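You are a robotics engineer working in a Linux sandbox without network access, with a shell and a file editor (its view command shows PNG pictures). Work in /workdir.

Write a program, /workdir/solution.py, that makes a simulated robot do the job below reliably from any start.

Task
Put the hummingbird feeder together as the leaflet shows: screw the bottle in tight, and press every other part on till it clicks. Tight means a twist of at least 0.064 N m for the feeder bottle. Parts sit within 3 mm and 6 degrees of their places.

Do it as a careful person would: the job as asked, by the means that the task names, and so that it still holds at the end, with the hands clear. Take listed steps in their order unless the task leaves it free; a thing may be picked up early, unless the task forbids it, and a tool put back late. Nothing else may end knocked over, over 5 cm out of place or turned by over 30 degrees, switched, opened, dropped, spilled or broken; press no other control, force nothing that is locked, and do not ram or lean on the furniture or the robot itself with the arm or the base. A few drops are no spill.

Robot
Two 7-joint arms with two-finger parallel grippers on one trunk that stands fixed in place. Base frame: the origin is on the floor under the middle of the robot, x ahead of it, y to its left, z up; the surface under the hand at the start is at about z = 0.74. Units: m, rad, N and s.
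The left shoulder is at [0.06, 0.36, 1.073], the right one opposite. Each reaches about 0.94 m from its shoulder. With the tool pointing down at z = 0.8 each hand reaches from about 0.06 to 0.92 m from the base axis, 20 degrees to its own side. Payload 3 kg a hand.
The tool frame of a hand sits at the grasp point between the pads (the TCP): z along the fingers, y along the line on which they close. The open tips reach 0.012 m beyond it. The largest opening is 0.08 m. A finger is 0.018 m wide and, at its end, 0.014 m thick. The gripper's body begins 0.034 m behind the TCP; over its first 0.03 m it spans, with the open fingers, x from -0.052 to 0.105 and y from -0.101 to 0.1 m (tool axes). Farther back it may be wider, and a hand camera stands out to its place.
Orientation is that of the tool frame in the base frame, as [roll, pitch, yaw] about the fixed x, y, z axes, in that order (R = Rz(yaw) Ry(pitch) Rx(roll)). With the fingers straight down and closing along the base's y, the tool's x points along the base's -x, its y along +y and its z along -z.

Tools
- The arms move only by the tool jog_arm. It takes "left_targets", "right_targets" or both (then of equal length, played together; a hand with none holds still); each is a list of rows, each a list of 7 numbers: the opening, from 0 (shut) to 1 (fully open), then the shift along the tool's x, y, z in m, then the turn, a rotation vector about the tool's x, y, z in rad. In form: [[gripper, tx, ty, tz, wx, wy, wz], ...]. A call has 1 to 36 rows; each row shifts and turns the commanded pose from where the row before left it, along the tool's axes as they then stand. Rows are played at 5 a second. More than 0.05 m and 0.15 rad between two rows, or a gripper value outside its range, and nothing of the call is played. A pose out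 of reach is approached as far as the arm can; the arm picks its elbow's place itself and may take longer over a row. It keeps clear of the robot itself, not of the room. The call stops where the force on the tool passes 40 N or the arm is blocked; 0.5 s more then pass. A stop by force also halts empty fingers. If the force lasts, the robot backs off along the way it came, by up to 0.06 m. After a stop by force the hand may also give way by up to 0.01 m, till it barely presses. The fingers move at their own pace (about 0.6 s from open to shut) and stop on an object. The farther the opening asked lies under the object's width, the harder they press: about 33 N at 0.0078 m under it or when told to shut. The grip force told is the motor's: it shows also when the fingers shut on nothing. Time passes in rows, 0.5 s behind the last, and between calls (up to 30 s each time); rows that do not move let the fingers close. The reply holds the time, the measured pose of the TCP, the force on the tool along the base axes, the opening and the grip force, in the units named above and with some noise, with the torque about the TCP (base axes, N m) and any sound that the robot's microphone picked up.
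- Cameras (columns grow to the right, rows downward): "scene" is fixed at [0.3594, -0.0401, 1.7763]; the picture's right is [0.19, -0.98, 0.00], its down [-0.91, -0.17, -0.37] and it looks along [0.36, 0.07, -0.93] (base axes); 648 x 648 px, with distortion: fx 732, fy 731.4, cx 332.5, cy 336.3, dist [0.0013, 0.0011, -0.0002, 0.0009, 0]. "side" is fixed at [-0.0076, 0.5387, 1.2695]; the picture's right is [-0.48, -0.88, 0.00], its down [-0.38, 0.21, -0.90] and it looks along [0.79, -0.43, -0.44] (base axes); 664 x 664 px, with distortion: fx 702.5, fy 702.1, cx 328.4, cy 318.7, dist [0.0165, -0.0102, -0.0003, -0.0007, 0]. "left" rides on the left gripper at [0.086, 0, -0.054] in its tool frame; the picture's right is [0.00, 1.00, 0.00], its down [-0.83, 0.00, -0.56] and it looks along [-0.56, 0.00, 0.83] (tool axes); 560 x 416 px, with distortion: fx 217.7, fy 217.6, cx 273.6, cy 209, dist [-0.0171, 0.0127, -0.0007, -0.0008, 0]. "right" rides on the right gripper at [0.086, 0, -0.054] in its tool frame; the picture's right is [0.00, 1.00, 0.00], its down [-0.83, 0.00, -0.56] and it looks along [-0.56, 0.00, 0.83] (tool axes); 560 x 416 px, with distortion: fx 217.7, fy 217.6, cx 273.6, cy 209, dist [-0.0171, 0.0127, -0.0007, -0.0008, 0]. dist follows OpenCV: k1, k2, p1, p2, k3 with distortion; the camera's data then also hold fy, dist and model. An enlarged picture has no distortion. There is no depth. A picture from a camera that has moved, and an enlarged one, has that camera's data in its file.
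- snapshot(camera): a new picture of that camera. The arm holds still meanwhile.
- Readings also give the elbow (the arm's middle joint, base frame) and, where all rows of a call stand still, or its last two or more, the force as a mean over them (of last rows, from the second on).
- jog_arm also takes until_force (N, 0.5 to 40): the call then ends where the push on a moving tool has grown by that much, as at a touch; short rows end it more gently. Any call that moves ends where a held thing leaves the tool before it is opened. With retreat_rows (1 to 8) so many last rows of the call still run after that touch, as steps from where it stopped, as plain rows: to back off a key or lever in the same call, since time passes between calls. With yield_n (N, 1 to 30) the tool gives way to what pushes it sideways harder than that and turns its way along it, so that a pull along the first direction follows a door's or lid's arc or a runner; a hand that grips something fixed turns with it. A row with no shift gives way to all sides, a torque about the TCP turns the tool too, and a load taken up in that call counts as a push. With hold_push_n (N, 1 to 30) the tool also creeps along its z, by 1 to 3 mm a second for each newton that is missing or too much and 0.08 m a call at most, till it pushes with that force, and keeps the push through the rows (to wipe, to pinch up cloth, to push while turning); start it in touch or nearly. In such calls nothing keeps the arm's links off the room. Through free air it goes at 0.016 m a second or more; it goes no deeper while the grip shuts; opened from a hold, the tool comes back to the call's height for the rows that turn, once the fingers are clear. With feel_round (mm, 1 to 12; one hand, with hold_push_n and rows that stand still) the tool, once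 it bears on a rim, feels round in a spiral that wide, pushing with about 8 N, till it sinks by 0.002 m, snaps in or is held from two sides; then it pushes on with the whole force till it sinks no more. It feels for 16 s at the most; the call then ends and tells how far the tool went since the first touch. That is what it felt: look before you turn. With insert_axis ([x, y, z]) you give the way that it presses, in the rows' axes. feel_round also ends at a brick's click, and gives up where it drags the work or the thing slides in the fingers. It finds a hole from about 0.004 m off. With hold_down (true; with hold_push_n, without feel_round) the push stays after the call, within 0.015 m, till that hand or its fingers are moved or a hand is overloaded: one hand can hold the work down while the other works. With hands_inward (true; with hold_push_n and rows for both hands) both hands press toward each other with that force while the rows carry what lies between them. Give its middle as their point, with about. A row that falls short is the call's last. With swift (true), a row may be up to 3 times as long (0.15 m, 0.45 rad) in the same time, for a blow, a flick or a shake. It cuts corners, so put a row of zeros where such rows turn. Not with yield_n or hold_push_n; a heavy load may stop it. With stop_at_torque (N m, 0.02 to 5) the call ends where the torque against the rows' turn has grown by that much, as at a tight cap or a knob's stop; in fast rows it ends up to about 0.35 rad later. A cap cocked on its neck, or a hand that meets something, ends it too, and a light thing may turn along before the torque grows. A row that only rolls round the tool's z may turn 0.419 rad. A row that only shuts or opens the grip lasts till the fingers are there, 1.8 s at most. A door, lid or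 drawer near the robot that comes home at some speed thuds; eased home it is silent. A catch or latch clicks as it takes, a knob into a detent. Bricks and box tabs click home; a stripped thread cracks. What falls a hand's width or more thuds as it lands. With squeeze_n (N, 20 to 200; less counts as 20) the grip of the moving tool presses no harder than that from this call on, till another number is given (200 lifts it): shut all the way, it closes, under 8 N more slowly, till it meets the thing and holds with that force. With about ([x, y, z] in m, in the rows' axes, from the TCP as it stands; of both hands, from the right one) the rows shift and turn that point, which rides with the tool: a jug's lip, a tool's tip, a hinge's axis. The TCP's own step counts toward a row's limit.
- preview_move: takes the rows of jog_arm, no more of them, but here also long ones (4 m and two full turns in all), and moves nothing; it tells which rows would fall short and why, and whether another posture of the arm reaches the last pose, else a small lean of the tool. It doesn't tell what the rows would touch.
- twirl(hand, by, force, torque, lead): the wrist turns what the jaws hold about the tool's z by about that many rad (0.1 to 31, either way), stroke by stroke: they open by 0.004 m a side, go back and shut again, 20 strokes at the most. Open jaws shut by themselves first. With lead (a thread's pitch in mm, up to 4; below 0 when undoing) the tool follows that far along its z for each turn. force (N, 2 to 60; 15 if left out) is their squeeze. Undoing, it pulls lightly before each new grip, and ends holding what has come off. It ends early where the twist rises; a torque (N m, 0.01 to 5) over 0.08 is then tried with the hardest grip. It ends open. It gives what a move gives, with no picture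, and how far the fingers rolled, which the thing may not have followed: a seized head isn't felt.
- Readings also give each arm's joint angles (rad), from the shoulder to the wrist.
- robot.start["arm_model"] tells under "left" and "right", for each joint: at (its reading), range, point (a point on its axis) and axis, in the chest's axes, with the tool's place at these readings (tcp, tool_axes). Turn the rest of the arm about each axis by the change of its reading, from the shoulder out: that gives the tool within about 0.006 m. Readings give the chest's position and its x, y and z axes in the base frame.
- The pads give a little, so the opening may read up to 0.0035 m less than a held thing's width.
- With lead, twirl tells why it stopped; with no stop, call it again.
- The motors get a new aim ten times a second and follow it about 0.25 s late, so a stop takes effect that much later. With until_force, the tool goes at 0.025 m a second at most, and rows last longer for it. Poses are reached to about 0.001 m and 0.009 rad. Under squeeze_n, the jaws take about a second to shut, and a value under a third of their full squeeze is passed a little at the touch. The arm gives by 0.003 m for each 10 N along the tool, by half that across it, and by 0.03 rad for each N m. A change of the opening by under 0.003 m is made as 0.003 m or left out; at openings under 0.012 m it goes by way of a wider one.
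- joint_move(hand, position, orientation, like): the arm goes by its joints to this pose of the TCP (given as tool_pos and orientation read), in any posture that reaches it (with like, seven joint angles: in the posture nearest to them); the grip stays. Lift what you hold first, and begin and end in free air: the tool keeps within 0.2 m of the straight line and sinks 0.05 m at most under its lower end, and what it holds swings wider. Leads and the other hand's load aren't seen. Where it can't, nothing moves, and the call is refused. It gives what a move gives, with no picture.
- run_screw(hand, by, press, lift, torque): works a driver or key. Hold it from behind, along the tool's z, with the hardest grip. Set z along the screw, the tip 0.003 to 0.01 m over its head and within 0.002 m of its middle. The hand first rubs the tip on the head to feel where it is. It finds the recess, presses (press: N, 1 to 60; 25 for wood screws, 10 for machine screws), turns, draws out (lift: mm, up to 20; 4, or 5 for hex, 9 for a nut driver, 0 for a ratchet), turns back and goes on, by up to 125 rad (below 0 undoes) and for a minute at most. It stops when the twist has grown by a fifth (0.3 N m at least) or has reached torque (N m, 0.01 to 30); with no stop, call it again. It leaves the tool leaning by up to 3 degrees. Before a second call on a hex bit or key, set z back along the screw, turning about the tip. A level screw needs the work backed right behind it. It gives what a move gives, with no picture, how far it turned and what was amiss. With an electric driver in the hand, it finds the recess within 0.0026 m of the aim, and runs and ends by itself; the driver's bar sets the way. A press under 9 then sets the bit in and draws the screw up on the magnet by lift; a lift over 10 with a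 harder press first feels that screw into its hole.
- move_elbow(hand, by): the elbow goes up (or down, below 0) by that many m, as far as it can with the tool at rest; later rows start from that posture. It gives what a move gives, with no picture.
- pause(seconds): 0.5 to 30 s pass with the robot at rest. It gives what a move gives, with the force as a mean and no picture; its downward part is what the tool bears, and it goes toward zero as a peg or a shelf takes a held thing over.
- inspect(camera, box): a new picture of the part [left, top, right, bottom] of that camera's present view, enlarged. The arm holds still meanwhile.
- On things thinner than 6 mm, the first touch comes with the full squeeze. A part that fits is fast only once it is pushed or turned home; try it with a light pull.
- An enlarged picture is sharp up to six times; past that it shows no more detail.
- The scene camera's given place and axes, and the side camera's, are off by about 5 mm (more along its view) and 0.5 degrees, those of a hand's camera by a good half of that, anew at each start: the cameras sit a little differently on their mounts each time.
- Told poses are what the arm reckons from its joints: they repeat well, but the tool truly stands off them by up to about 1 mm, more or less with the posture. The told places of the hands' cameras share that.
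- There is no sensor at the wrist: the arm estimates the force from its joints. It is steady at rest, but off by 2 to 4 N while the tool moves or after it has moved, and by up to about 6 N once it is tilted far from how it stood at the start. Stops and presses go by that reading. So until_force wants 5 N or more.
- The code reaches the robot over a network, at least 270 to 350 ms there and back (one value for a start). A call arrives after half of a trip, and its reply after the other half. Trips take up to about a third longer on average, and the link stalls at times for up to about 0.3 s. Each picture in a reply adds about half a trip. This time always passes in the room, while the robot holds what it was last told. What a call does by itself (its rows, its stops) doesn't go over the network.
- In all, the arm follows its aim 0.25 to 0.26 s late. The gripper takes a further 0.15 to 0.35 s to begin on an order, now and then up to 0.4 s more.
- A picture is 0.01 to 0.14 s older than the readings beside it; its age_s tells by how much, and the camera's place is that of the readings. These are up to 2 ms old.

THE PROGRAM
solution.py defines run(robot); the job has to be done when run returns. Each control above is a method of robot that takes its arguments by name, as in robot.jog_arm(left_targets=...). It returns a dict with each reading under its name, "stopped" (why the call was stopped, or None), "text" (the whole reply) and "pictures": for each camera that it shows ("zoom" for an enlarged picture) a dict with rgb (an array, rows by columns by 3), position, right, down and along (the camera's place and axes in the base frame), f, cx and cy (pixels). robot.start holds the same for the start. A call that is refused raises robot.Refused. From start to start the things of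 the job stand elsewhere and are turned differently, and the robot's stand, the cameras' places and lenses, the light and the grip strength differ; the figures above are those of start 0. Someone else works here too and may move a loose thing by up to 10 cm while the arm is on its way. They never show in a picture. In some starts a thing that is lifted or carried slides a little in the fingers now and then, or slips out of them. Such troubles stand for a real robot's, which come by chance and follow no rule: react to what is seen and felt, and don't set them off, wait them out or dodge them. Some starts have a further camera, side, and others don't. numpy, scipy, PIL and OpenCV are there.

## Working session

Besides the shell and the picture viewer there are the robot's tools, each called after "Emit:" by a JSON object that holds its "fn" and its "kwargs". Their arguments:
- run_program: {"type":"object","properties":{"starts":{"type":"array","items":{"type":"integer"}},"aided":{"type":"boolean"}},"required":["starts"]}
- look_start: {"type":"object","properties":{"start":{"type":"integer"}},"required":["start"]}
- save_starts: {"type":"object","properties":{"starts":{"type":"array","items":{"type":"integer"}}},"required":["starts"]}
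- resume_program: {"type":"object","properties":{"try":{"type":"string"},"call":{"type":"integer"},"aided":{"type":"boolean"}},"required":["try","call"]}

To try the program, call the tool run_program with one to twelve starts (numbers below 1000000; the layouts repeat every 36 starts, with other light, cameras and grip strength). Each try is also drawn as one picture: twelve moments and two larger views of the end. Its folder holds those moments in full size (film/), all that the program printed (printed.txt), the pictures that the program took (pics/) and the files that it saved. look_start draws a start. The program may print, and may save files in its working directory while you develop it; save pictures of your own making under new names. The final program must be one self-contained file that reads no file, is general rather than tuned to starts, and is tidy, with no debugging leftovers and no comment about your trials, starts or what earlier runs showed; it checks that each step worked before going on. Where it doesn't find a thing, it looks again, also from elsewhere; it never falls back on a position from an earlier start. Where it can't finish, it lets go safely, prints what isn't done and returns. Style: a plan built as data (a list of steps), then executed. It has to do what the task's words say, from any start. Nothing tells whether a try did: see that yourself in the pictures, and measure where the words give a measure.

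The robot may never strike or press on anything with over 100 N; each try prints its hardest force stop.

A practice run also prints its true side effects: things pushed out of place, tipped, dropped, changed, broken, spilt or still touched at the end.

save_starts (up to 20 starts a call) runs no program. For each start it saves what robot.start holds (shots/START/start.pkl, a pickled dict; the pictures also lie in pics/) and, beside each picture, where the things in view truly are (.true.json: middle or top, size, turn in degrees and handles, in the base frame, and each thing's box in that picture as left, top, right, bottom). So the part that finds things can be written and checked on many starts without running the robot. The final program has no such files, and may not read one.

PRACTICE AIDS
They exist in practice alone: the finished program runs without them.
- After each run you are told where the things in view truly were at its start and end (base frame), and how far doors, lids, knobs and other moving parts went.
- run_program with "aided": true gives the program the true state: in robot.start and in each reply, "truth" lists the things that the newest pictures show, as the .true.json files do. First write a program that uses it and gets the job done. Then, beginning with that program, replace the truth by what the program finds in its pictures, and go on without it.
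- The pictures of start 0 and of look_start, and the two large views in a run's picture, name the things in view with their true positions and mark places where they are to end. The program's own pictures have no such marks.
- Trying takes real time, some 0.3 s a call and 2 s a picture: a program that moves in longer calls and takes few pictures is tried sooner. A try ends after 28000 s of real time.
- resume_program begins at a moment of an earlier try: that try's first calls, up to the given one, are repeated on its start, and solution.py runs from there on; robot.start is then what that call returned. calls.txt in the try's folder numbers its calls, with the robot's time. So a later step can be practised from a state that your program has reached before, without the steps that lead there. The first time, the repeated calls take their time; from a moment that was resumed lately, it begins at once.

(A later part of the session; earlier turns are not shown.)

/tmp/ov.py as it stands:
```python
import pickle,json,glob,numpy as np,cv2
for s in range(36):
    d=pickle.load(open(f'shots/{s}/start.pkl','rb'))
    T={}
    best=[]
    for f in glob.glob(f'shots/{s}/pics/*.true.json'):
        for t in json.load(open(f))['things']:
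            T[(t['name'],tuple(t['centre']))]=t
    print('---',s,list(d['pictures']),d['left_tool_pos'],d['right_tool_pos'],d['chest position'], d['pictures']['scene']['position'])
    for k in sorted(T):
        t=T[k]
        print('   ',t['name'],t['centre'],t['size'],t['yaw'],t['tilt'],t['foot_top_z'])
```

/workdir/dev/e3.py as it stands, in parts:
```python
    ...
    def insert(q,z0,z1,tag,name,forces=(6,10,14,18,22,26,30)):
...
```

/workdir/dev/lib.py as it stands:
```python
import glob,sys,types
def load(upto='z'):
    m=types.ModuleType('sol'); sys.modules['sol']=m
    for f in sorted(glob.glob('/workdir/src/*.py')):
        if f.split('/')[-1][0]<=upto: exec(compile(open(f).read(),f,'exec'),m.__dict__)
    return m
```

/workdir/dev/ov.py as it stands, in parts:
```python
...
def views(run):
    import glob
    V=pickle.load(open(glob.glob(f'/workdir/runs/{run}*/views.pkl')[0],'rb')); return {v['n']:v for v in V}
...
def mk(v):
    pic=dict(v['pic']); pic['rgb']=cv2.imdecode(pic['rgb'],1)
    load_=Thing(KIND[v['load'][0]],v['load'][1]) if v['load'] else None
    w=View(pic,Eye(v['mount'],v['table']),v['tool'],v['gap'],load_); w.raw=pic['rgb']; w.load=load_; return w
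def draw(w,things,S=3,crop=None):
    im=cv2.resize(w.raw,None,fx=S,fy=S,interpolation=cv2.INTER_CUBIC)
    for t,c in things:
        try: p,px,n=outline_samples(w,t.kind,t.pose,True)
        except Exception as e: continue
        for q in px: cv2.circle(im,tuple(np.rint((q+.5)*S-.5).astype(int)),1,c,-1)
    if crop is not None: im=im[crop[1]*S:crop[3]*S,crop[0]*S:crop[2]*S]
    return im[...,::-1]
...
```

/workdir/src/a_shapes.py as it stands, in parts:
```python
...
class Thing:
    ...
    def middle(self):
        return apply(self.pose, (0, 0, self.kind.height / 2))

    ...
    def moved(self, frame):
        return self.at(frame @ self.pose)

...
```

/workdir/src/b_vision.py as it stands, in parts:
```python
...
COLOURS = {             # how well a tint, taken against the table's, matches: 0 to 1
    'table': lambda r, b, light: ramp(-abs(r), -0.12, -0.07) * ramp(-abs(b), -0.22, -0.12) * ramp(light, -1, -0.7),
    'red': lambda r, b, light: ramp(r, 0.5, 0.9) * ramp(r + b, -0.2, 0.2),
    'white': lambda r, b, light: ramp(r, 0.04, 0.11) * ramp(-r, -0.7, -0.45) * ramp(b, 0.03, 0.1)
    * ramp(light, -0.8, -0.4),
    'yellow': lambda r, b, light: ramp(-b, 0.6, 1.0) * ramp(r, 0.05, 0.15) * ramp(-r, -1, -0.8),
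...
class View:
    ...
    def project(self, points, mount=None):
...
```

Emit:
{"fn": "run_program", "kwargs": {"starts": [0,2,3,4,5,6,7,8], "aided": true}}

```text
start 0: the program ran to its end; ended at 119 s after 55 calls; force stops 0; side effects: none; picture: runs/017_start0/film.png
truly, at the start (base frame, m): nectar dish middle [0.801, 0.121, 0.761], turned -84.0 degrees; feeder cover middle [0.757, 0.376, 0.752], turned 157.0 degrees; feeder flower middle [0.569, 0.306, 0.749], turned -42.0 degrees; bee guard middle [0.707, -0.115, 0.748], turned 33.0 degrees; feeder flower middle [0.599, 0.068, 0.749], turned 163.0 degrees; bee guard middle [0.633, -0.251, 0.748], turned -55.0 degrees; feeder flower middle [0.649, 0.191, 0.749], turned 52.0 degrees; bee guard middle [0.67, -0.163, 0.748], turned -17.0 degrees; feeder flower middle [0.556, 0.149, 0.749], turned -37.0 degrees; bee guard middle [0.817, -0.076, 0.748], turned 178.0 degrees; feeder bottle middle [0.88, -0.237, 0.768], turned -130.0 degrees; hanger cap middle [0.812, -0.337, 0.76], turned 121.0 degrees; draining peg middle [0.792, -0.182, 0.761], turned -72.0 degrees
truly, at the end (base frame, m): nectar dish middle [0.801, 0.121, 0.761], turned -84.0 degrees; feeder cover middle [0.757, 0.376, 0.752], turned 157.0 degrees; feeder flower middle [0.569, 0.306, 0.749], turned -42.0 degrees; bee guard middle [0.707, -0.115, 0.748], turned 33.0 degrees; feeder flower middle [0.69, 0.06, 0.749], turned 161.0 degrees; bee guard middle [0.633, -0.251, 0.748], turned -55.0 degrees; feeder flower middle [0.649, 0.191, 0.749], turned 52.0 degrees; bee guard middle [0.67, -0.163, 0.748], turned -17.0 degrees; feeder flower middle [0.556, 0.149, 0.749], turned -37.0 degrees; bee guard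 middle [0.817, -0.076, 0.748], turned 178.0 degrees; feeder bottle middle [0.88, -0.237, 0.768], turned -130.0 degrees; hanger cap middle [0.812, -0.337, 0.76], turned 121.0 degrees; draining peg middle [0.792, -0.182, 0.761], turned -72.0 degrees; garden door middle [-0.01, -0.584, 0.916], turned to 0.0 degrees (shut 0.0, open 85.0)
truly, parts that move: garden door turns from 0 (shut) to 85 (open) degrees: 0 at the start, 0 to 0 on the way, 0 at the end
[29s #14]  search []
[29s #14]    dish [0.8   0.121] 2
[29s #14]    cover [0.756 0.375] 4
[29s #14]    flower [0.598 0.067] 4
[29s #14]    flower [0.648 0.192] 4
[29s #14]    flower [0.568 0.305] 4
[29s #14]    flower [0.555 0.15 ] 4
[29s #14]    bee guard [ 0.63  -0.253] 4
[29s #14]    bee guard [ 0.7   -0.113] 5
[29s #14]    bee guard [ 0.665 -0.162] 4
[29s #14]    bee guard [ 0.81  -0.075] 3
[29s #14]    draining peg [ 0.791 -0.182] 3
[29s #14]    bottle [ 0.894 -0.197] 3
[29s #14]    hanger cap [ 0.809 -0.336] 2
done: find the parts
[62s #29]  site [0.63 0.01] dish [0.8007 0.1214]
[74s #33]  pick left flower [0.5975 0.0675]
[110s #51]   saw flower [0.5996 0.0671] yaw 18.8 0.99 err=[ 0.6 -0.9] z=[0.74, 0.758] tilt=0
setback (set the dish where both hands can work): the fingers did not close on the flower
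Traceback (most recent call last):
  File "solution.py", line 1413, in attempt
    action(job, *arguments)
    ~~~~~~^^^^^^^^^^^^^^^^^
  File "solution.py", line 1230, in place_dish
    self.shift(in_the_way[0])
    ~~~~~~~~~~^^^^^^^^^^^^^^^
  File "solution.py", line 1131, in shift
    self.pick(arm, thing)
    ~~~~~~~~~^^^^^^^^^^^^
  File "solution.py", line 1467, in g
    r=f(self,*a,**k)
  File "solution.py", line 1045, in pick
    arm.close_on(thing.shape())
    ~~~~~~~~~~~~^^^^^^^^^^^^^^^
  File "solution.py", line 702, in close_on
    raise Setback(f'the fingers did not close on the {kind.name}')
<run_path>.Setback: the fingers did not close on the flower

During handling of the above exception, another exception occurred:

Traceback (most recent call last):
  File "solution.py", line 1502, in run
    try: _run0(_Robot(robot))
         ~~~~~^^^^^^^^^^^^^^^
  File "solution.py", line 1431, in run
    if not attempt(job, *step):
           ~~~~~~~^^^^^^^^^^^^
  File "solution.py", line 1420, in attempt
    job.recover()
    ~~~~~~~~~~~^^
  File "solution.py", line 1466, in g
    if before: before(self,*a,**k)
               ~~~~~~^^^^^^^^^^^^^
  File "solution.py", line 1490, in _slip
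    _log('  RECOVER',[(t['name'][-6:],t['centre'],t['tilt']) for t in _S['r'].get('truth') or [] if t['tilt']>3 and 'bottle' not in t['name']])
                                                                                                    ~^^^^^^^^
KeyError: 'tilt'

[118s #55] end; real 94

start 2: the program ran to its end; ended at 277 s after 145 calls; force stops 0; side effects: feeder flower is still touched; picture: runs/017_start2/film.png
truly, at the start (base frame, m): nectar dish middle [0.722, 0.081, 0.761], turned -90.0 degrees; feeder cover middle [0.698, 0.307, 0.752], turned 31.0 degrees; feeder flower middle [0.566, 0.051, 0.749], turned -110.0 degrees; bee guard middle [0.682, -0.233, 0.748], turned 5.0 degrees; feeder flower middle [0.823, 0.467, 0.749], turned 176.0 degrees; bee guard middle [0.67, -0.156, 0.748], turned -153.0 degrees; feeder flower middle [0.556, 0.347, 0.749], turned 125.0 degrees; bee guard middle [0.628, -0.291, 0.748], turned -130.0 degrees; feeder flower middle [0.635, 0.566, 0.749], turned -93.0 degrees; bee guard middle [0.822, -0.314, 0.748], turned -73.0 degrees; feeder bottle middle [0.648, -0.08, 0.768], turned 36.0 degrees; hanger cap middle [0.582, -0.238, 0.76], turned -177.0 degrees; draining peg middle [0.772, -0.129, 0.761], turned -90.0 degrees
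truly, at the end (base frame, m): nectar dish middle [0.634, 0.071, 0.761], turned -90.0 degrees; feeder cover middle [0.634, 0.071, 0.77], turned 0.0 degrees; feeder flower middle [0.684, 0.071, 0.776], turned -71.0 degrees; bee guard middle [0.682, -0.233, 0.748], turned 5.0 degrees; feeder flower middle [0.583, 0.071, 0.817], turned 73.0 degrees; bee guard middle [0.67, -0.156, 0.748], turned -153.0 degrees; feeder flower middle [0.634, 0.121, 0.776], turned 72.0 degrees; bee guard middle [0.628, -0.291, 0.748], turned -130.0 degrees; feeder flower middle [0.635, 0.566, 0.749], turned -93.0 degrees; bee guard middle [0.822, -0.314, 0.748], turned -73.0 degrees; feeder bottle middle [0.648, -0.08, 0.768], turned 36.0 degrees; hanger cap middle [0.582, -0.238, 0.76], turned -177.0 degrees; draining peg middle [0.772, -0.129, 0.761], turned -90.0 degrees; leaflet middle [0.989, 0.194, 0.873], turned -82.0 degrees; garden door middle [-0.01, -0.584, 0.916], turned to 0.0 degrees (shut 0.0, open 85.0)
truly, parts that move: garden door turns from 0 (shut) to 85 (open) degrees: 0 at the start, 0 to 0 on the way, 0 at the end
ldfit 0.91
[244s #127]    heldfit 0.91
[244s #127]   in hand: shift [ 0.5 -0.2 -1.1] turn [-0.  -1.6 -1. ] err=[-0.6 -0.7] z=[0.807, 0.826] tilt=0
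[244s #127]   saw dish [0.6338 0.0703] yaw 0.5 0.95 err=[-0.2 -0.7] z=[0.74, 0.782] tilt=0
[248s #129]   touch from [ 0.1  0.1 12.9]
[251s #130]    jog left {'until_force': 6} [0.635, 0.1193, 0.7823] f [0.1, 0.7, 2.7] tz -0.16 gap 0.0307 the force on the tool changed by as much as w 
[251s #130]   touched at [ 0.6 -0.6  2.7]
[253s #131]    jog left {'hold_push_n': 10} [0.6348, 0.1198, 0.7809] f [-1.1, 0.3, 10.8] tz -0.08 gap 0.0307  ['heard: snap']
[257s #134]   saw dish [0.6337 0.0708] yaw 0.5 0.97 err=[-0.3 -0.2] z=[0.74, 0.782] tilt=0
confirm flower 1.0 [0.0001 0.0004 0.0026] -1.2
done: press flower 2 on
[257s #134]  pick left flower [0.8225 0.4675]
[262s #137]   saw flower [0.8229 0.4661] yaw 31.6 0.99 err=[-0.1 -0.9] z=[0.74, 0.758] tilt=0
[271s #142]   holds 0.0307 at [-0.2837  0.0147 14.0014] lean 0 spin -0.37
[277s #145]    heldfit 0.38
[277s #145]    heldfit 0.46
setback (press flower 3 on): the flower has shifted in the fingers
Traceback (most recent call last):
  File "solution.py", line 1413, in attempt
    action(job, *arguments)
    ~~~~~~^^^^^^^^^^^^^^^^^
  File "solution.py", line 1276, in press_on
    goal = self.bring_over(arm, seat)
  File "solution.py", line 1262, in bring_over
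    self.check_load(arm, view)
    ~~~~~~~~~~~~~~~^^^^^^^^^^^
  File "solution.py", line 1467, in g
    r=f(self,*a,**k)
  File "solution.py", line 1058, in check_load
    raise Setback(f'the {arm.load.kind.name} has shifted in the fingers')
<run_path>.Setback: the flower has shifted in the fingers

During handling of the above exception, another exception occurred:

Traceback (most recent call last):
  File "solution.py", line 1502, in run
    try: _run0(_Robot(robot))
         ~~~~~^^^^^^^^^^^^^^^
  File "solution.py", line 1431, in run
    if not attempt(job, *step):
           ~~~~~~~^^^^^^^^^^^^
  File "solution.py", line 1420, in attempt
    job.recover()
    ~~~~~~~~~~~^^
  File "solution.py", line 1466, in g
    if before: before(self,*a,**k)
               ~~~~~~^^^^^^^^^^^^^
  File "solution.py", line 1490, in _slip
    _log('  RECOVER',[(t['name'][-6:],t['centre'],t['tilt']) for t in _S['r'].get('truth') or [] if t['tilt']>3 and 'bottle' not in t['name']])
                                                                                                    ~^^^^^^^^
KeyError: 'tilt'

[277s #145] end; real 243

start 3: the program ran to its end; ended at 693 s after 352 calls; force stops 0; side effects: none; picture: runs/017_start3/film.png
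truly, at the start (base frame, m): nectar dish middle [0.761, -0.012, 0.761], turned 178.0 degrees; feeder cover middle [0.834, 0.27, 0.752], turned 88.0 degrees; feeder flower middle [0.631, 0.134, 0.749], turned 152.0 degrees; bee guard middle [0.558, -0.105, 0.748], turned 86.0 degrees; feeder flower middle [0.557, 0.066, 0.749], turned 42.0 degrees; bee guard middle [0.819, -0.253, 0.748], turned -6.0 degrees; feeder flower middle [0.711, 0.166, 0.749], turned -172.0 degrees; bee guard middle [0.651, -0.329, 0.748], turned 21.0 degrees; feeder flower middle [0.695, 0.432, 0.749], turned -86.0 degrees; bee guard middle [0.605, -0.264, 0.748], turned -7.0 degrees; feeder bottle middle [0.626, -0.389, 0.768], turned 3.0 degrees; hanger cap middle [0.581, -0.17, 0.76], turned -98.0 degrees; draining peg middle [0.772, -0.179, 0.761], turned -90.0 degrees
truly, at the end (base frame, m): nectar dish middle [0.659, -0.027, 0.761], turned 171.0 degrees; feeder cover middle [0.659, -0.027, 0.77], turned 81.0 degrees; feeder flower middle [0.667, 0.023, 0.776], turned 65.0 degrees; bee guard middle [0.709, -0.034, 0.787], turned 51.0 degrees; feeder flower middle [0.61, -0.019, 0.776], turned -12.0 degrees; bee guard middle [0.61, -0.019, 0.787], turned 51.0 degrees; feeder flower middle [0.709, -0.034, 0.776], turned -157.0 degrees; bee guard middle [0.652, -0.076, 0.787], turned 171.0 degrees; feeder flower middle [0.652, -0.076, 0.776], turned -155.0 degrees; bee guard middle [0.667, 0.023, 0.787], turned 111.0 degrees; feeder bottle middle [0.681, -0.312, 0.767], turned 30.0 degrees; hanger cap middle [0.581, -0.17, 0.76], turned -98.0 degrees; garden door middle [-0.01, -0.634, 0.916], turned to -0.0 degrees (shut 0.0, open 85.0)
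truly, parts that move: garden door turns from 0 (shut) to 85 (open) degrees: 0 at the start, 0 to 0 on the way, -0 at the end
.072  ['hardest press of base, trunk or arm so far: 57 N', 'stops so far: 5']
[662s #341]    jog right {'until_force': 10} [0.6596, -0.2736, 0.7715] f [1.0, -0.4, 0.5] tz -0.03 gap 0.072  ['hardest press of base, trunk or arm so far: 57 N', 'stops so far: 5']
[664s #342]    jog right {} [0.6596, -0.2735, 0.7715] f [1.0, -0.3, 0.5] tz -0.03 gap 0.0546  ['hardest press of base, trunk or arm so far: 57 N', 'stops so far: 5']
[666s #343]    jog right {} [0.6593, -0.2729, 0.8063] f [0.5, -0.1, -0.2] tz 0.0 gap 0.0546  ['hardest press of base, trunk or arm so far: 57 N', 'stops so far: 5']
[666s #343]   holds 0.0546 at [109.6083   0.0075  43.2345] lean 20 spin 1.15
[672s #345]    jog right {} [0.7564, -0.176, 0.942] f [-0.7, 0.3, -3.5] tz -0.25 gap 0.0546 the arm was blocked (forearm on something out ['the right forearm leant on something, up to 65 N', 'hardest press of base, trunk or arm so far: 57 N', 'stops so far: 6']
setback (stand the bottle on the draining peg): the right arm stopped in row 20 (right hand): the arm was blocked (forearm on something outside); the commanded pose is now the measured one
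[672s #345]   RECOVER []
[674s #346]    jog right {} [0.7565, -0.1761, 0.9765] f [-1.0, 1.2, -3.5] tz -0.33 gap 0.0546  ['hardest press of base, trunk or arm so far: 57 N', 'stops so far: 6']
[680s #348]    jog right {} [0.6596, -0.2747, 0.7969] f [-0.6, -0.1, 0.1] tz 0.0 gap 0.0546  ['hardest press of base, trunk or arm so far: 57 N', 'stops so far: 6']
[680s #348]   touch from [ 0.2 -0.4 25.4]
[684s #349]    jog right {'until_force': 6} [0.6598, -0.2743, 0.7714] f [-1.3, -0.8, 1.0] tz -0.09 gap 0.0546 the force on the tool changed by as much as w ['hardest press of base, trunk or arm so far: 57 N', 'stops so far: 6']
[684s #349]   touched at [ 0.4 -0.  -0.1]
[685s #350]    jog right {} [0.6599, -0.2743, 0.7714] f [-1.0, -0.8, 1.1] tz -0.09 gap 0.0666  ['hardest press of base, trunk or arm so far: 57 N', 'stops so far: 6']
[687s #351]    jog right {} [0.6593, -0.274, 0.8209] f [0.0, -0.9, 0.8] tz -0.14 gap 0.0666  ['hardest press of base, trunk or arm so far: 57 N', 'stops so far: 6']
[687s #351]  put bottle [ 0.68 -0.31]
[693s #352]    jog right {} [0.3597, -0.419, 1.05] f [0.0, -0.5, -0.3] tz -0.08 gap 0.0666  ['hardest press of base, trunk or arm so far: 57 N', 'stops so far: 6']
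done: take the hands away
not done: stand the bottle on the draining peg; set the bottle into the dish; screw the bottle tight; press the hanger cap on
[693s #352] end; real 612

start 4: the program ran to its end; ended at 557 s after 296 calls; force stops 0; side effects: none; picture: runs/017_start4/film.png
truly, at the start (base frame, m): nectar dish middle [0.694, -0.14, 0.761], turned -90.0 degrees; feeder cover middle [0.82, 0.083, 0.752], turned -180.0 degrees; feeder flower middle [0.691, 0.247, 0.749], turned 131.0 degrees; bee guard middle [0.618, 0.017, 0.748], turned -58.0 degrees; feeder flower middle [0.672, 0.151, 0.749], turned 35.0 degrees; bee guard middle [0.599, -0.289, 0.748], turned 2.0 degrees; feeder flower middle [0.614, 0.335, 0.749], turned -27.0 degrees; bee guard middle [0.562, -0.122, 0.748], turned 139.0 degrees; feeder flower middle [0.665, 0.069, 0.749], turned -156.0 degrees; bee guard middle [0.702, -0.512, 0.748], turned 27.0 degrees; feeder bottle middle [0.867, -0.227, 0.768], turned -85.0 degrees; hanger cap middle [0.723, -0.42, 0.76], turned -164.0 degrees; draining peg middle [0.772, -0.329, 0.761], turned -90.0 degrees
truly, at the end (base frame, m): nectar dish middle [0.631, -0.077, 0.761], turned -91.0 degrees; feeder cover middle [0.631, -0.077, 0.77], turned 89.0 degrees; feeder flower middle [0.581, -0.076, 0.776], turned -148.0 degrees; bee guard middle [0.681, -0.077, 0.787], turned 2.0 degrees; feeder flower middle [0.631, -0.027, 0.776], turned -2.0 degrees; bee guard middle [0.581, -0.076, 0.787], turned -60.0 degrees; feeder flower middle [0.63, -0.127, 0.776], turned -141.0 degrees; bee guard middle [0.631, -0.027, 0.787], turned -120.0 degrees; feeder flower middle [0.681, -0.077, 0.776], turned -72.0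 degrees; bee guard middle [0.63, -0.127, 0.787], turned 60.0 degrees; feeder bottle middle [0.867, -0.227, 0.768], turned -85.0 degrees; hanger cap middle [0.723, -0.42, 0.76], turned -164.0 degrees
   heldfit 0.86
[499s #266]    heldfit 0.85
[499s #266]   in hand: shift [-0.3 -0.1  0.1] turn [-0.  -0.6 -0. ] err=[1.  1.1] z=[0.816, 0.832] tilt=0
[499s #266]   saw dish [ 0.6317 -0.0734] yaw 0.5 0.95 err=[0.7 0.6] z=[0.74, 0.782] tilt=0
[504s #268]   touch from [ 0.8 -0.4 11.5]
[506s #269]    jog right {'until_force': 6} [0.5809, -0.0735, 0.7943] f [-0.4, -0.2, 1.1] tz -0.01 gap 0.0169 the force on the tool changed by as much as w 
[506s #269]   touched at [0.5 0.7 1.5]
[508s #270]    jog right {'hold_push_n': 10} [0.5816, -0.0735, 0.794] f [0.5, -0.1, 10.6] tz 0.01 gap 0.0169  
[510s #271]    jog right {'hold_push_n': 18} [0.5814, -0.0737, 0.7929] f [-3.9, -3.8, 17.6] tz 0.0 gap 0.0169  ['heard: snap']
[514s #274]   saw dish [ 0.6313 -0.0734] yaw 0.0 0.98 err=[0.3 0.6] z=[0.74, 0.782] tilt=0
confirm bee guard 0.89 [0.0011 0.0003 0.0004] 1.1
done: press bee guard 3 on
[514s #274]  pick right bee guard [ 0.6975 -0.5075]
[520s #277]   saw bee guard [ 0.7028 -0.511 ] yaw 27.1 1.0 err=[0.8 1. ] z=[0.74, 0.756] tilt=0
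[529s #282]   holds 0.0164 at [-0.1109  0.0626 13.8011] lean 0 spin -0.03
[533s #285]    heldfit 0.97
[533s #285]    heldfit 0.93
[533s #285]   in hand: shift [-1.5 -0.1  2. ] turn [ 0.  -0.2  0. ] err=[1.7 3.4] z=[0.818, 0.834] tilt=0
[533s #285]   saw dish [ 0.6318 -0.0731] yaw -0.2 0.92 err=[0.8 0.9] z=[0.74, 0.782] tilt=0
[537s #287]   touch from [ 0.3  0.4 11.3]
[539s #288]    jog right {'until_force': 6} [0.6308, -0.1245, 0.7987] f [-0.6, 0.3, -0.1] tz 0.06 gap 0.0164 the force on the tool changed by as much as w 
[539s #288]   touched at [0.  0.5 4.4]
[541s #289]    jog right {'hold_push_n': 10} [0.6308, -0.125, 0.7925] f [-4.2, -0.2, 10.0] tz 0.1 gap 0.0164  ['heard: snap']
[545s #292]   saw dish [ 0.631 -0.076] yaw -0.9 0.93 err=[-0.  1.] z=[0.74, 0.782] tilt=0
confirm bee guard 0.94 [0.0005 0.0009 0.0007] 0.7
done: press bee guard 4 on
done: lay the hanger cap ready
setback (stand the bottle on the draining peg): the bottle is out of reach
[545s #292]   RECOVER []
setback (stand the bottle on the draining peg): the bottle is out of reach
[548s #293]   RECOVER []
setback (stand the bottle on the draining peg): the bottle is out of reach
[550s #294]   RECOVER []
setback (stand the bottle on the draining peg): the bottle is out of reach
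[553s #295]   RECOVER []
done: take the hands away
not done: stand the bottle on the draining peg; set the bottle into the dish; screw the bottle tight; press the hanger cap on
[557s #296] end; real 498

start 5: the program ran to its end; ended at 229 s after 125 calls; force stops 0; side effects: none; picture: runs/017_start5/film.png
truly, at the start (base frame, m): nectar dish middle [0.605, -0.441, 0.761], turned 154.0 degrees; feeder cover middle [0.839, -0.317, 0.752], turned -146.0 degrees; feeder flower middle [0.662, -0.16, 0.749], turned 45.0 degrees; bee guard middle [0.617, -0.216, 0.748], turned 89.0 degrees; feeder flower middle [0.518, -0.294, 0.749], turned -136.0 degrees; bee guard middle [0.273, -0.586, 0.748], turned -129.0 degrees; feeder flower middle [0.81, -0.08, 0.749], turned 50.0 degrees; bee guard middle [0.337, -0.714, 0.748], turned -70.0 degrees; feeder flower middle [0.747, -0.188, 0.749], turned 85.0 degrees; bee guard middle [0.443, -0.329, 0.748], turned -152.0 degrees; feeder bottle middle [0.277, -0.661, 0.768], turned -106.0 degrees; hanger cap middle [0.527, -0.709, 0.76], turned 149.0 degrees; draining peg middle [0.49, -0.601, 0.761], turned -135.0 degrees
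truly, at the end (base frame, m): nectar dish middle [0.606, -0.441, 0.761], turned 154.0 degrees; feeder cover middle [0.606, -0.441, 0.77], turned 154.0 degrees; feeder flower middle [0.738, -0.295, 0.749], turned 122.0 degrees; bee guard middle [0.617, -0.216, 0.748], turned 89.0 degrees; feeder flower middle [0.651, -0.463, 0.776], turned -169.0 degrees; bee guard middle [0.273, -0.586, 0.748], turned -129.0 degrees; feeder flower middle [0.81, -0.08, 0.749], turned 50.0 degrees; bee guard middle [0.337, -0.714, 0.748], turned -70.0 degrees; feeder flower middle [0.719, -0.191, 0.749], turned 133.0 degrees; bee guard middle [0.443, -0.329, 0.748], turned -152.0 degrees; feeder bottle middle [0.277, -0.661, 0.768], turned -106.0 degrees; hanger cap middle [0.527, -0.709, 0.76], turned 149.0 degrees; draining peg middle [0.49, -0.601, 0.761], turned -135.0 degrees
782] tilt=0
confirm flower 0.98 [-0.0009  0.0006  0.0013] 1.4
done: press flower 1 on
[126s #67]  pick right flower [ 0.66   -0.1575]
[130s #70]   saw flower [ 0.6627 -0.1584] yaw 44.9 0.99 err=[0.7 1.6] z=[0.74, 0.758] tilt=0
[140s #75]   holds 0.0307 at [-0.2491 -0.0147 14.9995] lean 0 spin -1.27
[145s #78]    heldfit 0.31
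[145s #78]    heldfit 0.31
setback (press flower 2 on): the flower has shifted in the fingers
[145s #78]   RECOVER []
[151s #81]   touch from [-0.2  0.4 24.9]
[155s #82]    jog right {'until_force': 6} [0.7392, -0.29, 0.755] f [-1.4, -0.1, -1.1] tz 0.09 gap 0.0307 the force on the tool changed by as much as w 
[155s #82]   touched at [-0.7  0.3  0. ]
[158s #84]  put flower [ 0.74 -0.29]
[158s #84]  pick right flower [ 0.74 -0.29]
[160s #87]   saw flower [ 0.7409 -0.2865] yaw 118.5 0.53 err=[1.9 4.5] z=[0.74, 0.758] tilt=0
[170s #92]   holds 0.0307 at [-0.3467 -0.0147 13.2012] lean 0 spin 0.24
[173s #95]    heldfit 0.31
[173s #95]    heldfit 0.33
setback (press flower 2 on): the flower has shifted in the fingers
[173s #95]   RECOVER []
[178s #98]   touch from [ 0.   0.8 25.4]
[182s #99]    jog right {'until_force': 6} [0.7398, -0.2912, 0.7533] f [-0.2, 0.0, -0.7] tz 0.13 gap 0.0307 the force on the tool changed by as much as w 
[182s #99]   touched at [-0.1 -0.9  0.1]
[186s #101]  put flower [ 0.74 -0.29]
[186s #101]  pick right flower [ 0.74 -0.29]
[188s #104]  search ['flower']
setback (press flower 2 on): the flower is not where it was
[194s #107]   RECOVER []
[194s #107]  pick right flower [ 0.7475 -0.1875]
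[198s #110]   saw flower [ 0.7473 -0.1871] yaw 12.1 0.86 err=[0.3 0.9] z=[0.74, 0.758] tilt=0
[208s #115]   holds 0.0307 at [-0.4755 -0.0147 14.598 ] lean 0 spin -0.51
[211s #118]    heldfit 0.18
[211s #118]    heldfit 0.21
setback (press flower 2 on): the flower has shifted in the fingers
[211s #118]   RECOVER []
[217s #121]   touch from [-0.8  0.5 24.9]
[221s #122]    jog right {'until_force': 6} [0.7196, -0.1892, 0.7545] f [-0.4, -0.7, 0.9] tz 0.03 gap 0.0307 the force on the tool changed by as much as w 
[221s #122]   touched at [-0.3  1.3 -0.1]
[224s #124]  put flower [ 0.72 -0.19]
done: take the hands away
not done: press flower 2 on; press flower 3 on; press flower 4 on; press bee guard 1 on; press bee guard 2 on; press bee guard 3 on; press bee guard 4 on; lay the hanger cap ready; stand the bottle on the draining peg; set the bottle into the dish; screw the bottle tight; press the hanger cap on
[229s #125] end; real 202

start 6: the program ran to its end; ended at 338 s after 175 calls; force stops 0; side effects: none; picture: runs/017_start6/film.png
truly, at the start (base frame, m): nectar dish middle [0.736, -0.063, 0.761], turned -89.0 degrees; feeder cover middle [0.71, 0.165, 0.752], turned 4.0 degrees; feeder flower middle [0.72, 0.345, 0.749], turned 134.0 degrees; bee guard middle [0.567, -0.052, 0.748], turned 89.0 degrees; feeder flower middle [0.577, 0.115, 0.749], turned -5.0 degrees; bee guard middle [0.626, -0.226, 0.748], turned -87.0 degrees; feeder flower middle [0.609, 0.383, 0.749], turned -98.0 degrees; bee guard middle [0.675, -0.314, 0.748], turned 27.0 degrees; feeder flower middle [0.583, 0.257, 0.749], turned 12.0 degrees; bee guard middle [0.652, -0.458, 0.748], turned 38.0 degrees; feeder bottle middle [0.79, -0.329, 0.768], turned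 -172.0 degrees; hanger cap middle [0.573, -0.241, 0.76], turned -37.0 degrees; draining peg middle [0.768, -0.238, 0.761], turned -61.0 degrees
truly, at the end (base frame, m): nectar dish middle [0.65, -0.051, 0.761], turned -89.0 degrees; feeder cover middle [0.65, -0.051, 0.77], turned -89.0 degrees; feeder flower middle [0.72, 0.345, 0.749], turned 134.0 degrees; bee guard middle [0.56, 0.19, 0.748], turned 90.0 degrees; feeder flower middle [0.737, 0.166, 0.749], turned -12.0 degrees; bee guard middle [0.626, -0.226, 0.748], turned -87.0 degrees; feeder flower middle [0.609, 0.383, 0.749], turned -98.0 degrees; bee guard middle [0.675, -0.314, 0.748], turned 27.0 degrees; feeder flower middle [0.583, 0.257, 0.749], turned 12.0 degrees; bee guard middle [0.652, -0.458, 0.748], turned 38.0 degrees; feeder bottle middle [0.79, -0.329, 0.768], turned -172.0 degrees; hanger cap middle [0.573, -0.241, 0.76], turned -37.0 degrees
s flower 1 on): the flower has shifted in the fingers
[246s #127]   RECOVER []
[252s #130]   touch from [ 0.2  0.3 25.2]
[256s #131]    jog left {'until_force': 6} [0.7212, 0.1301, 0.7547] f [-0.7, 0.8, 0.1] tz 0.01 gap 0.0304 the force on the tool changed by as much as w 
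[256s #131]   touched at [1.1 0.1 0. ]
[260s #133]  put flower [0.72 0.13]
[260s #133]  pick left flower [0.72 0.13]
[262s #136]   saw flower [0.7203 0.1308] yaw 42.0 1.0 err=[-1.7 -0.2] z=[0.74, 0.758] tilt=0
[271s #141]   holds 0.0306 at [-0.0976 -0.0038 13.7   ] lean 0 spin -1.60
[275s #144]    heldfit 0.3
[275s #144]    heldfit 0.43
setback (press flower 1 on): the flower has shifted in the fingers
[275s #144]   RECOVER []
[282s #147]   touch from [ 0.8 -0.7 25.1]
[286s #148]    jog left {'until_force': 6} [0.7206, 0.1298, 0.7538] f [-0.9, 0.5, 0.9] tz -0.09 gap 0.0306 the force on the tool changed by as much as w 
[286s #148]   touched at [ 0.6 -0.2  0.1]
[289s #150]  put flower [0.72 0.13]
[289s #150]  pick left flower [0.72 0.13]
[291s #153]   saw flower [0.7206 0.1301] yaw -11.8 0.44 err=[-1.4 -0.9] z=[0.74, 0.758] tilt=0
[300s #158]   holds 0.0306 at [-0.4163  0.0332 13.9994] lean 0 spin -1.29
[304s #161]    heldfit 0.33
[304s #161]    heldfit 0.56
[304s #161]   in hand: shift [-22.5   1.2   8.1] turn [-0.2 -6.1 18.4] err=[-22.4   5.2] z=[0.808, 0.827] tilt=0
[304s #161]   saw dish [ 0.6492 -0.0509] yaw 0.8 0.86 err=[-0.8  0.1] z=[0.74, 0.782] tilt=0
[308s #164]    heldfit 0.21
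[308s #164]    heldfit 0.16
setback (press flower 1 on): the flower has shifted in the fingers
[308s #164]   RECOVER [('flower', [0.722, -0.049, 0.827], 6)]
[314s #167]   touch from [ 0.2  0.6 25.5]
[319s #168]   touched at [  0.6   0.2 -10.3]
setback (freeing the hands): the flower did not come down on the table
[319s #168]   RECOVER [('flower', [0.736, 0.146, 0.75], 6)]
[324s #171]   touch from [ 0.2 -0.2 25.8]
[329s #172]    jog left {'until_force': 6} [0.7347, 0.1646, 0.7544] f [0.5, 0.7, -0.1] tz -0.03 gap 0.0306 the force on the tool changed by as much as w 
[329s #172]   touched at [  0.5  -0.2 -10. ]
[332s #174]  put flower [0.72 0.15]
done: take the hands away
not done: press flower 1 on; press flower 2 on; press flower 3 on; press flower 4 on; press bee guard 1 on; press bee guard 2 on; press bee guard 3 on; press bee guard 4 on; lay the hanger cap ready; stand the bottle on the draining peg; set the bottle into the dish; screw the bottle tight; press the hanger cap on
[338s #175] end; real 287

start 7: the program ran to its end; ended at 186 s after 92 calls; force stops 0; side effects: none; picture: runs/017_start7/film.png
truly, at the start (base frame, m): nectar dish middle [0.755, 0.149, 0.761], turned -96.0 degrees; feeder cover middle [0.761, 0.374, 0.752], turned -168.0 degrees; feeder flower middle [0.59, 0.178, 0.749], turned 94.0 degrees; bee guard middle [0.596, -0.264, 0.748], turned 0.0 degrees; feeder flower middle [0.579, -0.011, 0.749], turned 113.0 degrees; bee guard middle [0.643, -0.097, 0.748], turned 35.0 degrees; feeder flower middle [0.595, 0.459, 0.749], turned 163.0 degrees; bee guard middle [0.594, -0.379, 0.748], turned -17.0 degrees; feeder flower middle [0.701, 0.566, 0.749], turned 24.0 degrees; bee guard middle [0.59, 0.126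, 0.748], turned -166.0 degrees; feeder bottle middle [0.623, -0.301, 0.768], turned -153.0 degrees; hanger cap middle [0.573, -0.118, 0.76], turned -176.0 degrees; draining peg middle [0.772, -0.129, 0.761], turned -90.0 degrees
truly, at the end (base frame, m): nectar dish middle [0.75, 0.144, 0.761], turned -96.0 degrees; feeder cover middle [0.761, 0.374, 0.752], turned -168.0 degrees; feeder flower middle [0.59, 0.178, 0.749], turned 94.0 degrees; bee guard middle [0.596, -0.264, 0.748], turned 0.0 degrees; feeder flower middle [0.6, 0.291, 0.749], turned 114.0 degrees; bee guard middle [0.76, -0.37, 0.748], turned 31.0 degrees; feeder flower middle [0.595, 0.459, 0.749], turned 163.0 degrees; bee guard middle [0.594, -0.379, 0.748], turned -17.0 degrees; feeder flower middle [0.701, 0.566, 0.749], turned 24.0 degrees; bee guard middle [0.59, 0.126, 0.748], turned -166.0 degrees; feeder bottle middle [0.623, -0.301, 0.768], turned -153.0 degrees; hanger cap middle [0.573, -0.118, 0.76], turned -176.0 degrees; draining peg middle [0.772, -0.129, 0.761], turned -90.0 degrees; leaflet middle [1.055, 0.091, 0.873], turned -98.0 degrees; garden door middle [-0.01, -0.584, 0.916], turned to 0.0 degrees (shut 0.0, open 85.0)
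truly, parts that move: garden door turns from 0 (shut) to 85 (open) degrees: 0 at the start, 0 to 0 on the way, 0 at the end
 from [ 0.2  0.4 24.4]
[158s #76]    jog right {'until_force': 6} [0.761, -0.3695, 0.754] f [1.8, 0.1, -0.3] tz 0.09 gap 0.0164 the force on the tool changed by as much as w 
[158s #76]   touched at [ 1.   0.5 -0.2]
[162s #78]  put bee guard [ 0.76 -0.37]
[170s #82]  pick left dish [0.7552 0.1493]
[175s #85]   saw dish [0.7545 0.1483] yaw -6.6 0.98 err=[-0.5 -0.7] z=[0.74, 0.782] tilt=0
[184s #90]   holds 0.0357 at [-0.304   0.0124 40.9009] lean 0 spin 0.55
[186s #92]    jog left {} [0.7057, 0.085, 0.8356] f [-2.2, -1.6, -0.6] tz -0.07 gap 0.0 the held thing left the tool; the commanded p 
setback (set the dish where both hands can work): the dish slipped out of the fingers
Traceback (most recent call last):
  File "solution.py", line 1413, in attempt
    action(job, *arguments)
    ~~~~~~^^^^^^^^^^^^^^^^^
  File "solution.py", line 1229, in place_dish
    return self.put_down(arm, frames, np.zeros(len(frames)))
           ~~~~~~~~~~~~~^^^^^^^^^^^^^^^^^^^^^^^^^^^^^^^^^^^^
  File "solution.py", line 1467, in g
    r=f(self,*a,**k)
  File "solution.py", line 1089, in put_down
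    self.travel(arm, shifted(tools[choice], 0.025 * UP))
    ~~~~~~~~~~~^^^^^^^^^^^^^^^^^^^^^^^^^^^^^^^^^^^^^^^^^
  File "solution.py", line 898, in travel
    arm.move(*self.route(arm, goal))
    ~~~~~~~~^^^^^^^^^^^^^^^^^^^^^^^^
  File "solution.py", line 678, in move
    stopped = self.jog(self.rows(stations, step), rest=2, **options)['stopped']
              ~~~~~~~~^^^^^^^^^^^^^^^^^^^^^^^^^^^^^^^^^^^^^^^^^^^^^^
  File "solution.py", line 672, in jog
    raise Setback(f'the {name} slipped out of the fingers')
<run_path>.Setback: the dish slipped out of the fingers

During handling of the above exception, another exception occurred:

Traceback (most recent call last):
  File "solution.py", line 1502, in run
    try: _run0(_Robot(robot))
         ~~~~~^^^^^^^^^^^^^^^
  File "solution.py", line 1431, in run
    if not attempt(job, *step):
           ~~~~~~~^^^^^^^^^^^^
  File "solution.py", line 1420, in attempt
    job.recover()
    ~~~~~~~~~~~^^
  File "solution.py", line 1466, in g
    if before: before(self,*a,**k)
               ~~~~~~^^^^^^^^^^^^^
  File "solution.py", line 1490, in _slip
    _log('  RECOVER',[(t['name'][-6:],t['centre'],t['tilt']) for t in _S['r'].get('truth') or [] if t['tilt']>3 and 'bottle' not in t['name']])
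                                                                                                    ~^^^^^^^^
KeyError: 'tilt'

[186s #92] end; real 147

start 8: the program ran to its end; ended at 213 s after 106 calls; force stops 0; side effects: feeder flower is still touched; picture: runs/017_start8/film.png
truly, at the start (base frame, m): nectar dish middle [0.73, 0.028, 0.761], turned -89.0 degrees; feeder cover middle [0.907, 0.275, 0.752], turned 176.0 degrees; feeder flower middle [0.73, 0.266, 0.749], turned 94.0 degrees; bee guard middle [0.777, 0.212, 0.748], turned -79.0 degrees; feeder flower middle [0.544, 0.024, 0.749], turned -155.0 degrees; bee guard middle [0.545, 0.132, 0.748], turned 74.0 degrees; feeder flower middle [0.63, 0.263, 0.749], turned 110.0 degrees; bee guard middle [0.663, -0.401, 0.748], turned -68.0 degrees; feeder flower middle [0.66, 0.326, 0.749], turned -157.0 degrees; bee guard middle [0.643, -0.358, 0.748], turned -56.0 degrees; feeder bottle middle [0.596, -0.218, 0.768], turned -134.0 degrees; hanger cap middle [0.855, -0.2, 0.76], turned 11.0 degrees; draining peg middle [0.772, -0.179, 0.761], turned -90.0 degrees
truly, at the end (base frame, m): nectar dish middle [0.673, -0.023, 0.761], turned -89.0 degrees; feeder cover middle [0.673, -0.023, 0.77], turned -178.0 degrees; feeder flower middle [0.73, 0.266, 0.749], turned 94.0 degrees; bee guard middle [0.777, 0.212, 0.748], turned -79.0 degrees; feeder flower middle [0.544, 0.024, 0.749], turned -155.0 degrees; bee guard middle [0.545, 0.132, 0.748], turned 74.0 degrees; feeder flower middle [0.63, 0.263, 0.749], turned 110.0 degrees; bee guard middle [0.663, -0.401, 0.748], turned -68.0 degrees; feeder flower middle [0.725, -0.02, 0.815], turned 146.0 degrees;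 bee guard middle [0.643, -0.358, 0.748], turned -56.0 degrees; feeder bottle middle [0.596, -0.218, 0.768], turned -134.0 degrees; hanger cap middle [0.855, -0.2, 0.76], turned 11.0 degrees; draining peg middle [0.772, -0.179, 0.761], turned -90.0 degrees; leaflet middle [1.066, -0.058, 0.873], turned -83.0 degrees; garden door middle [-0.01, -0.634, 0.916], turned to 0.0 degrees (shut 0.0, open 85.0)
truly, parts that move: garden door turns from 0 (shut) to 85 (open) degrees: 0 at the start, 0 to 0 on the way, 0 at the end
09, -0.021, 0.783] f [-0.2, -0.2, 4.3] tz -0.03 gap 0.0432 the force on the tool changed by as much as w 
[181s #88]   touched at [ 0.5 -0.3  0.9]
[183s #89]    jog left {'hold_push_n': 10} [0.6708, -0.021, 0.7829] f [0.3, 0.4, 10.0] tz -0.06 gap 0.0432  
[185s #90]    jog left {'hold_push_n': 18} [0.6717, -0.0215, 0.7829] f [-1.4, 2.2, 17.2] tz -0.05 gap 0.0432  
[187s #91]    jog left {'hold_push_n': 25} [0.672, -0.0215, 0.7827] f [-5.7, 3.5, 24.6] tz -0.03 gap 0.0432  
[189s #92]    jog left {'hold_push_n': 30} [0.6724, -0.022, 0.7816] f [-6.2, 4.7, 29.0] tz -0.02 gap 0.0432  ['heard: snap']
[193s #95]   saw dish [ 0.6732 -0.0225] yaw 1.7 0.94 err=[0.2 0.5] z=[0.74, 0.782] tilt=0
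confirm cover 0.83 [-0.     -0.0001  0.0014] 0.0
done: press the cover on
[193s #95]  pick left flower [0.66  0.325]
[198s #98]   saw flower [0.6598 0.3256] yaw -12.8 0.5 err=[-0.2 -0.4] z=[0.74, 0.758] tilt=0
[208s #103]   holds 0.0307 at [ 0.4248 -0.0147 13.9983] lean 0 spin -0.95
[212s #106]    heldfit 0.38
[212s #106]    heldfit 0.44
setback (press flower 1 on): the flower has shifted in the fingers
Traceback (most recent call last):
  File "solution.py", line 1413, in attempt
    action(job, *arguments)
    ~~~~~~^^^^^^^^^^^^^^^^^
  File "solution.py", line 1276, in press_on
    goal = self.bring_over(arm, seat)
  File "solution.py", line 1262, in bring_over
    self.check_load(arm, view)
    ~~~~~~~~~~~~~~~^^^^^^^^^^^
  File "solution.py", line 1467, in g
    r=f(self,*a,**k)
  File "solution.py", line 1058, in check_load
    raise Setback(f'the {arm.load.kind.name} has shifted in the fingers')
<run_path>.Setback: the flower has shifted in the fingers

During handling of the above exception, another exception occurred:

Traceback (most recent call last):
  File "solution.py", line 1502, in run
    try: _run0(_Robot(robot))
         ~~~~~^^^^^^^^^^^^^^^
  File "solution.py", line 1431, in run
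    if not attempt(job, *step):
           ~~~~~~~^^^^^^^^^^^^
  File "solution.py", line 1420, in attempt
    job.recover()
    ~~~~~~~~~~~^^
  File "solution.py", line 1466, in g
    if before: before(self,*a,**k)
               ~~~~~~^^^^^^^^^^^^^
  File "solution.py", line 1490, in _slip
    _log('  RECOVER',[(t['name'][-6:],t['centre'],t['tilt']) for t in _S['r'].get('truth') or [] if t['tilt']>3 and 'bottle' not in t['name']])
                                                                                                    ~^^^^^^^^
KeyError: 'tilt'

[212s #106] end; real 182
```

```bash
cd /workdir && cat > dev/ov3.py <<'E'
import sys; sys.path.insert(0,'/workdir/dev')
from ov import *
ims=[]
for a in sys.argv[1:]:
    run,n=a.split(':'); v=views(run)[int(n)]; w=mk(v)
    t=w.load.moved(w.tool); c=w.project(t.middle[None])[0].astype(int); box_=(c[0]-70,c[1]-55,c[0]+70,c[1]+55)
    a=draw(w,[(t,(255,0,255))],3,box_)
    m=COLOURS[t.kind.colour](*np.moveaxis(w.tints,-1,0)); m=cv2.resize((m*255).astype(np.uint8),None,fx=3,fy=3)[box_[1]*3:box_[3]*3,box_[0]*3:box_[2]*3]
    ims.append(np.vstack([a,np.dstack([m]*3)]))
cv2.imwrite('/tmp/ov.png',np.hstack(ims))
E
python3 dev/ov3.py 017_start2:145 017_start5:78 017_start6:161 017_start8:106; grep -n "leant\|blocked" runs/017_start3/printed.txt | cut -c1-230 | head -4; grep -n "saw bottle\|pick right bottle\|holds 0.05" runs/017_start3/printed.txt | head -3
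```

```text
190:[553s #286]    jog right {} [0.6984, -0.2644, 0.9275] f [-0.8, 0.3, -2.5] tz -0.21 gap 0.0552 the arm was blocked (forearm on something out ['the right forearm leant on something, up to 19 N', 'stops so far: 1']
191:setback (stand the bottle on the draining peg): the right arm stopped in row 19 (right hand): the arm was blocked (forearm on something outside); the commanded pose is now the measured one
193:[555s #287]    jog right {} [0.6975, -0.2649, 0.9611] f [-0.4, 0.6, -3.7] tz -0.27 gap 0.0552  ['the right forearm leant on something, up to 25 N', 'stops so far: 1']
211:[591s #305]    jog right {} [0.7567, -0.1804, 0.9414] f [-0.1, 0.1, -2.8] tz -0.14 gap 0.0544 the arm was blocked; the commanded pose is no ['the right forearm leant on something, up to 81 N', 'hardest press of base, trunk or 
186:[522s #272]  pick right bottle [ 0.6389 -0.3908]
187:[528s #275]   saw bottle [ 0.6261 -0.3884] yaw 3.1 0.9 err=[0.1 0.6] z=[0.74, 0.796] tilt=90
188:[538s #279]   saw bottle [ 0.6261 -0.3887] yaw 3.2 0.92 err=[0.1 0.3] z=[0.74, 0.796] tilt=90
```

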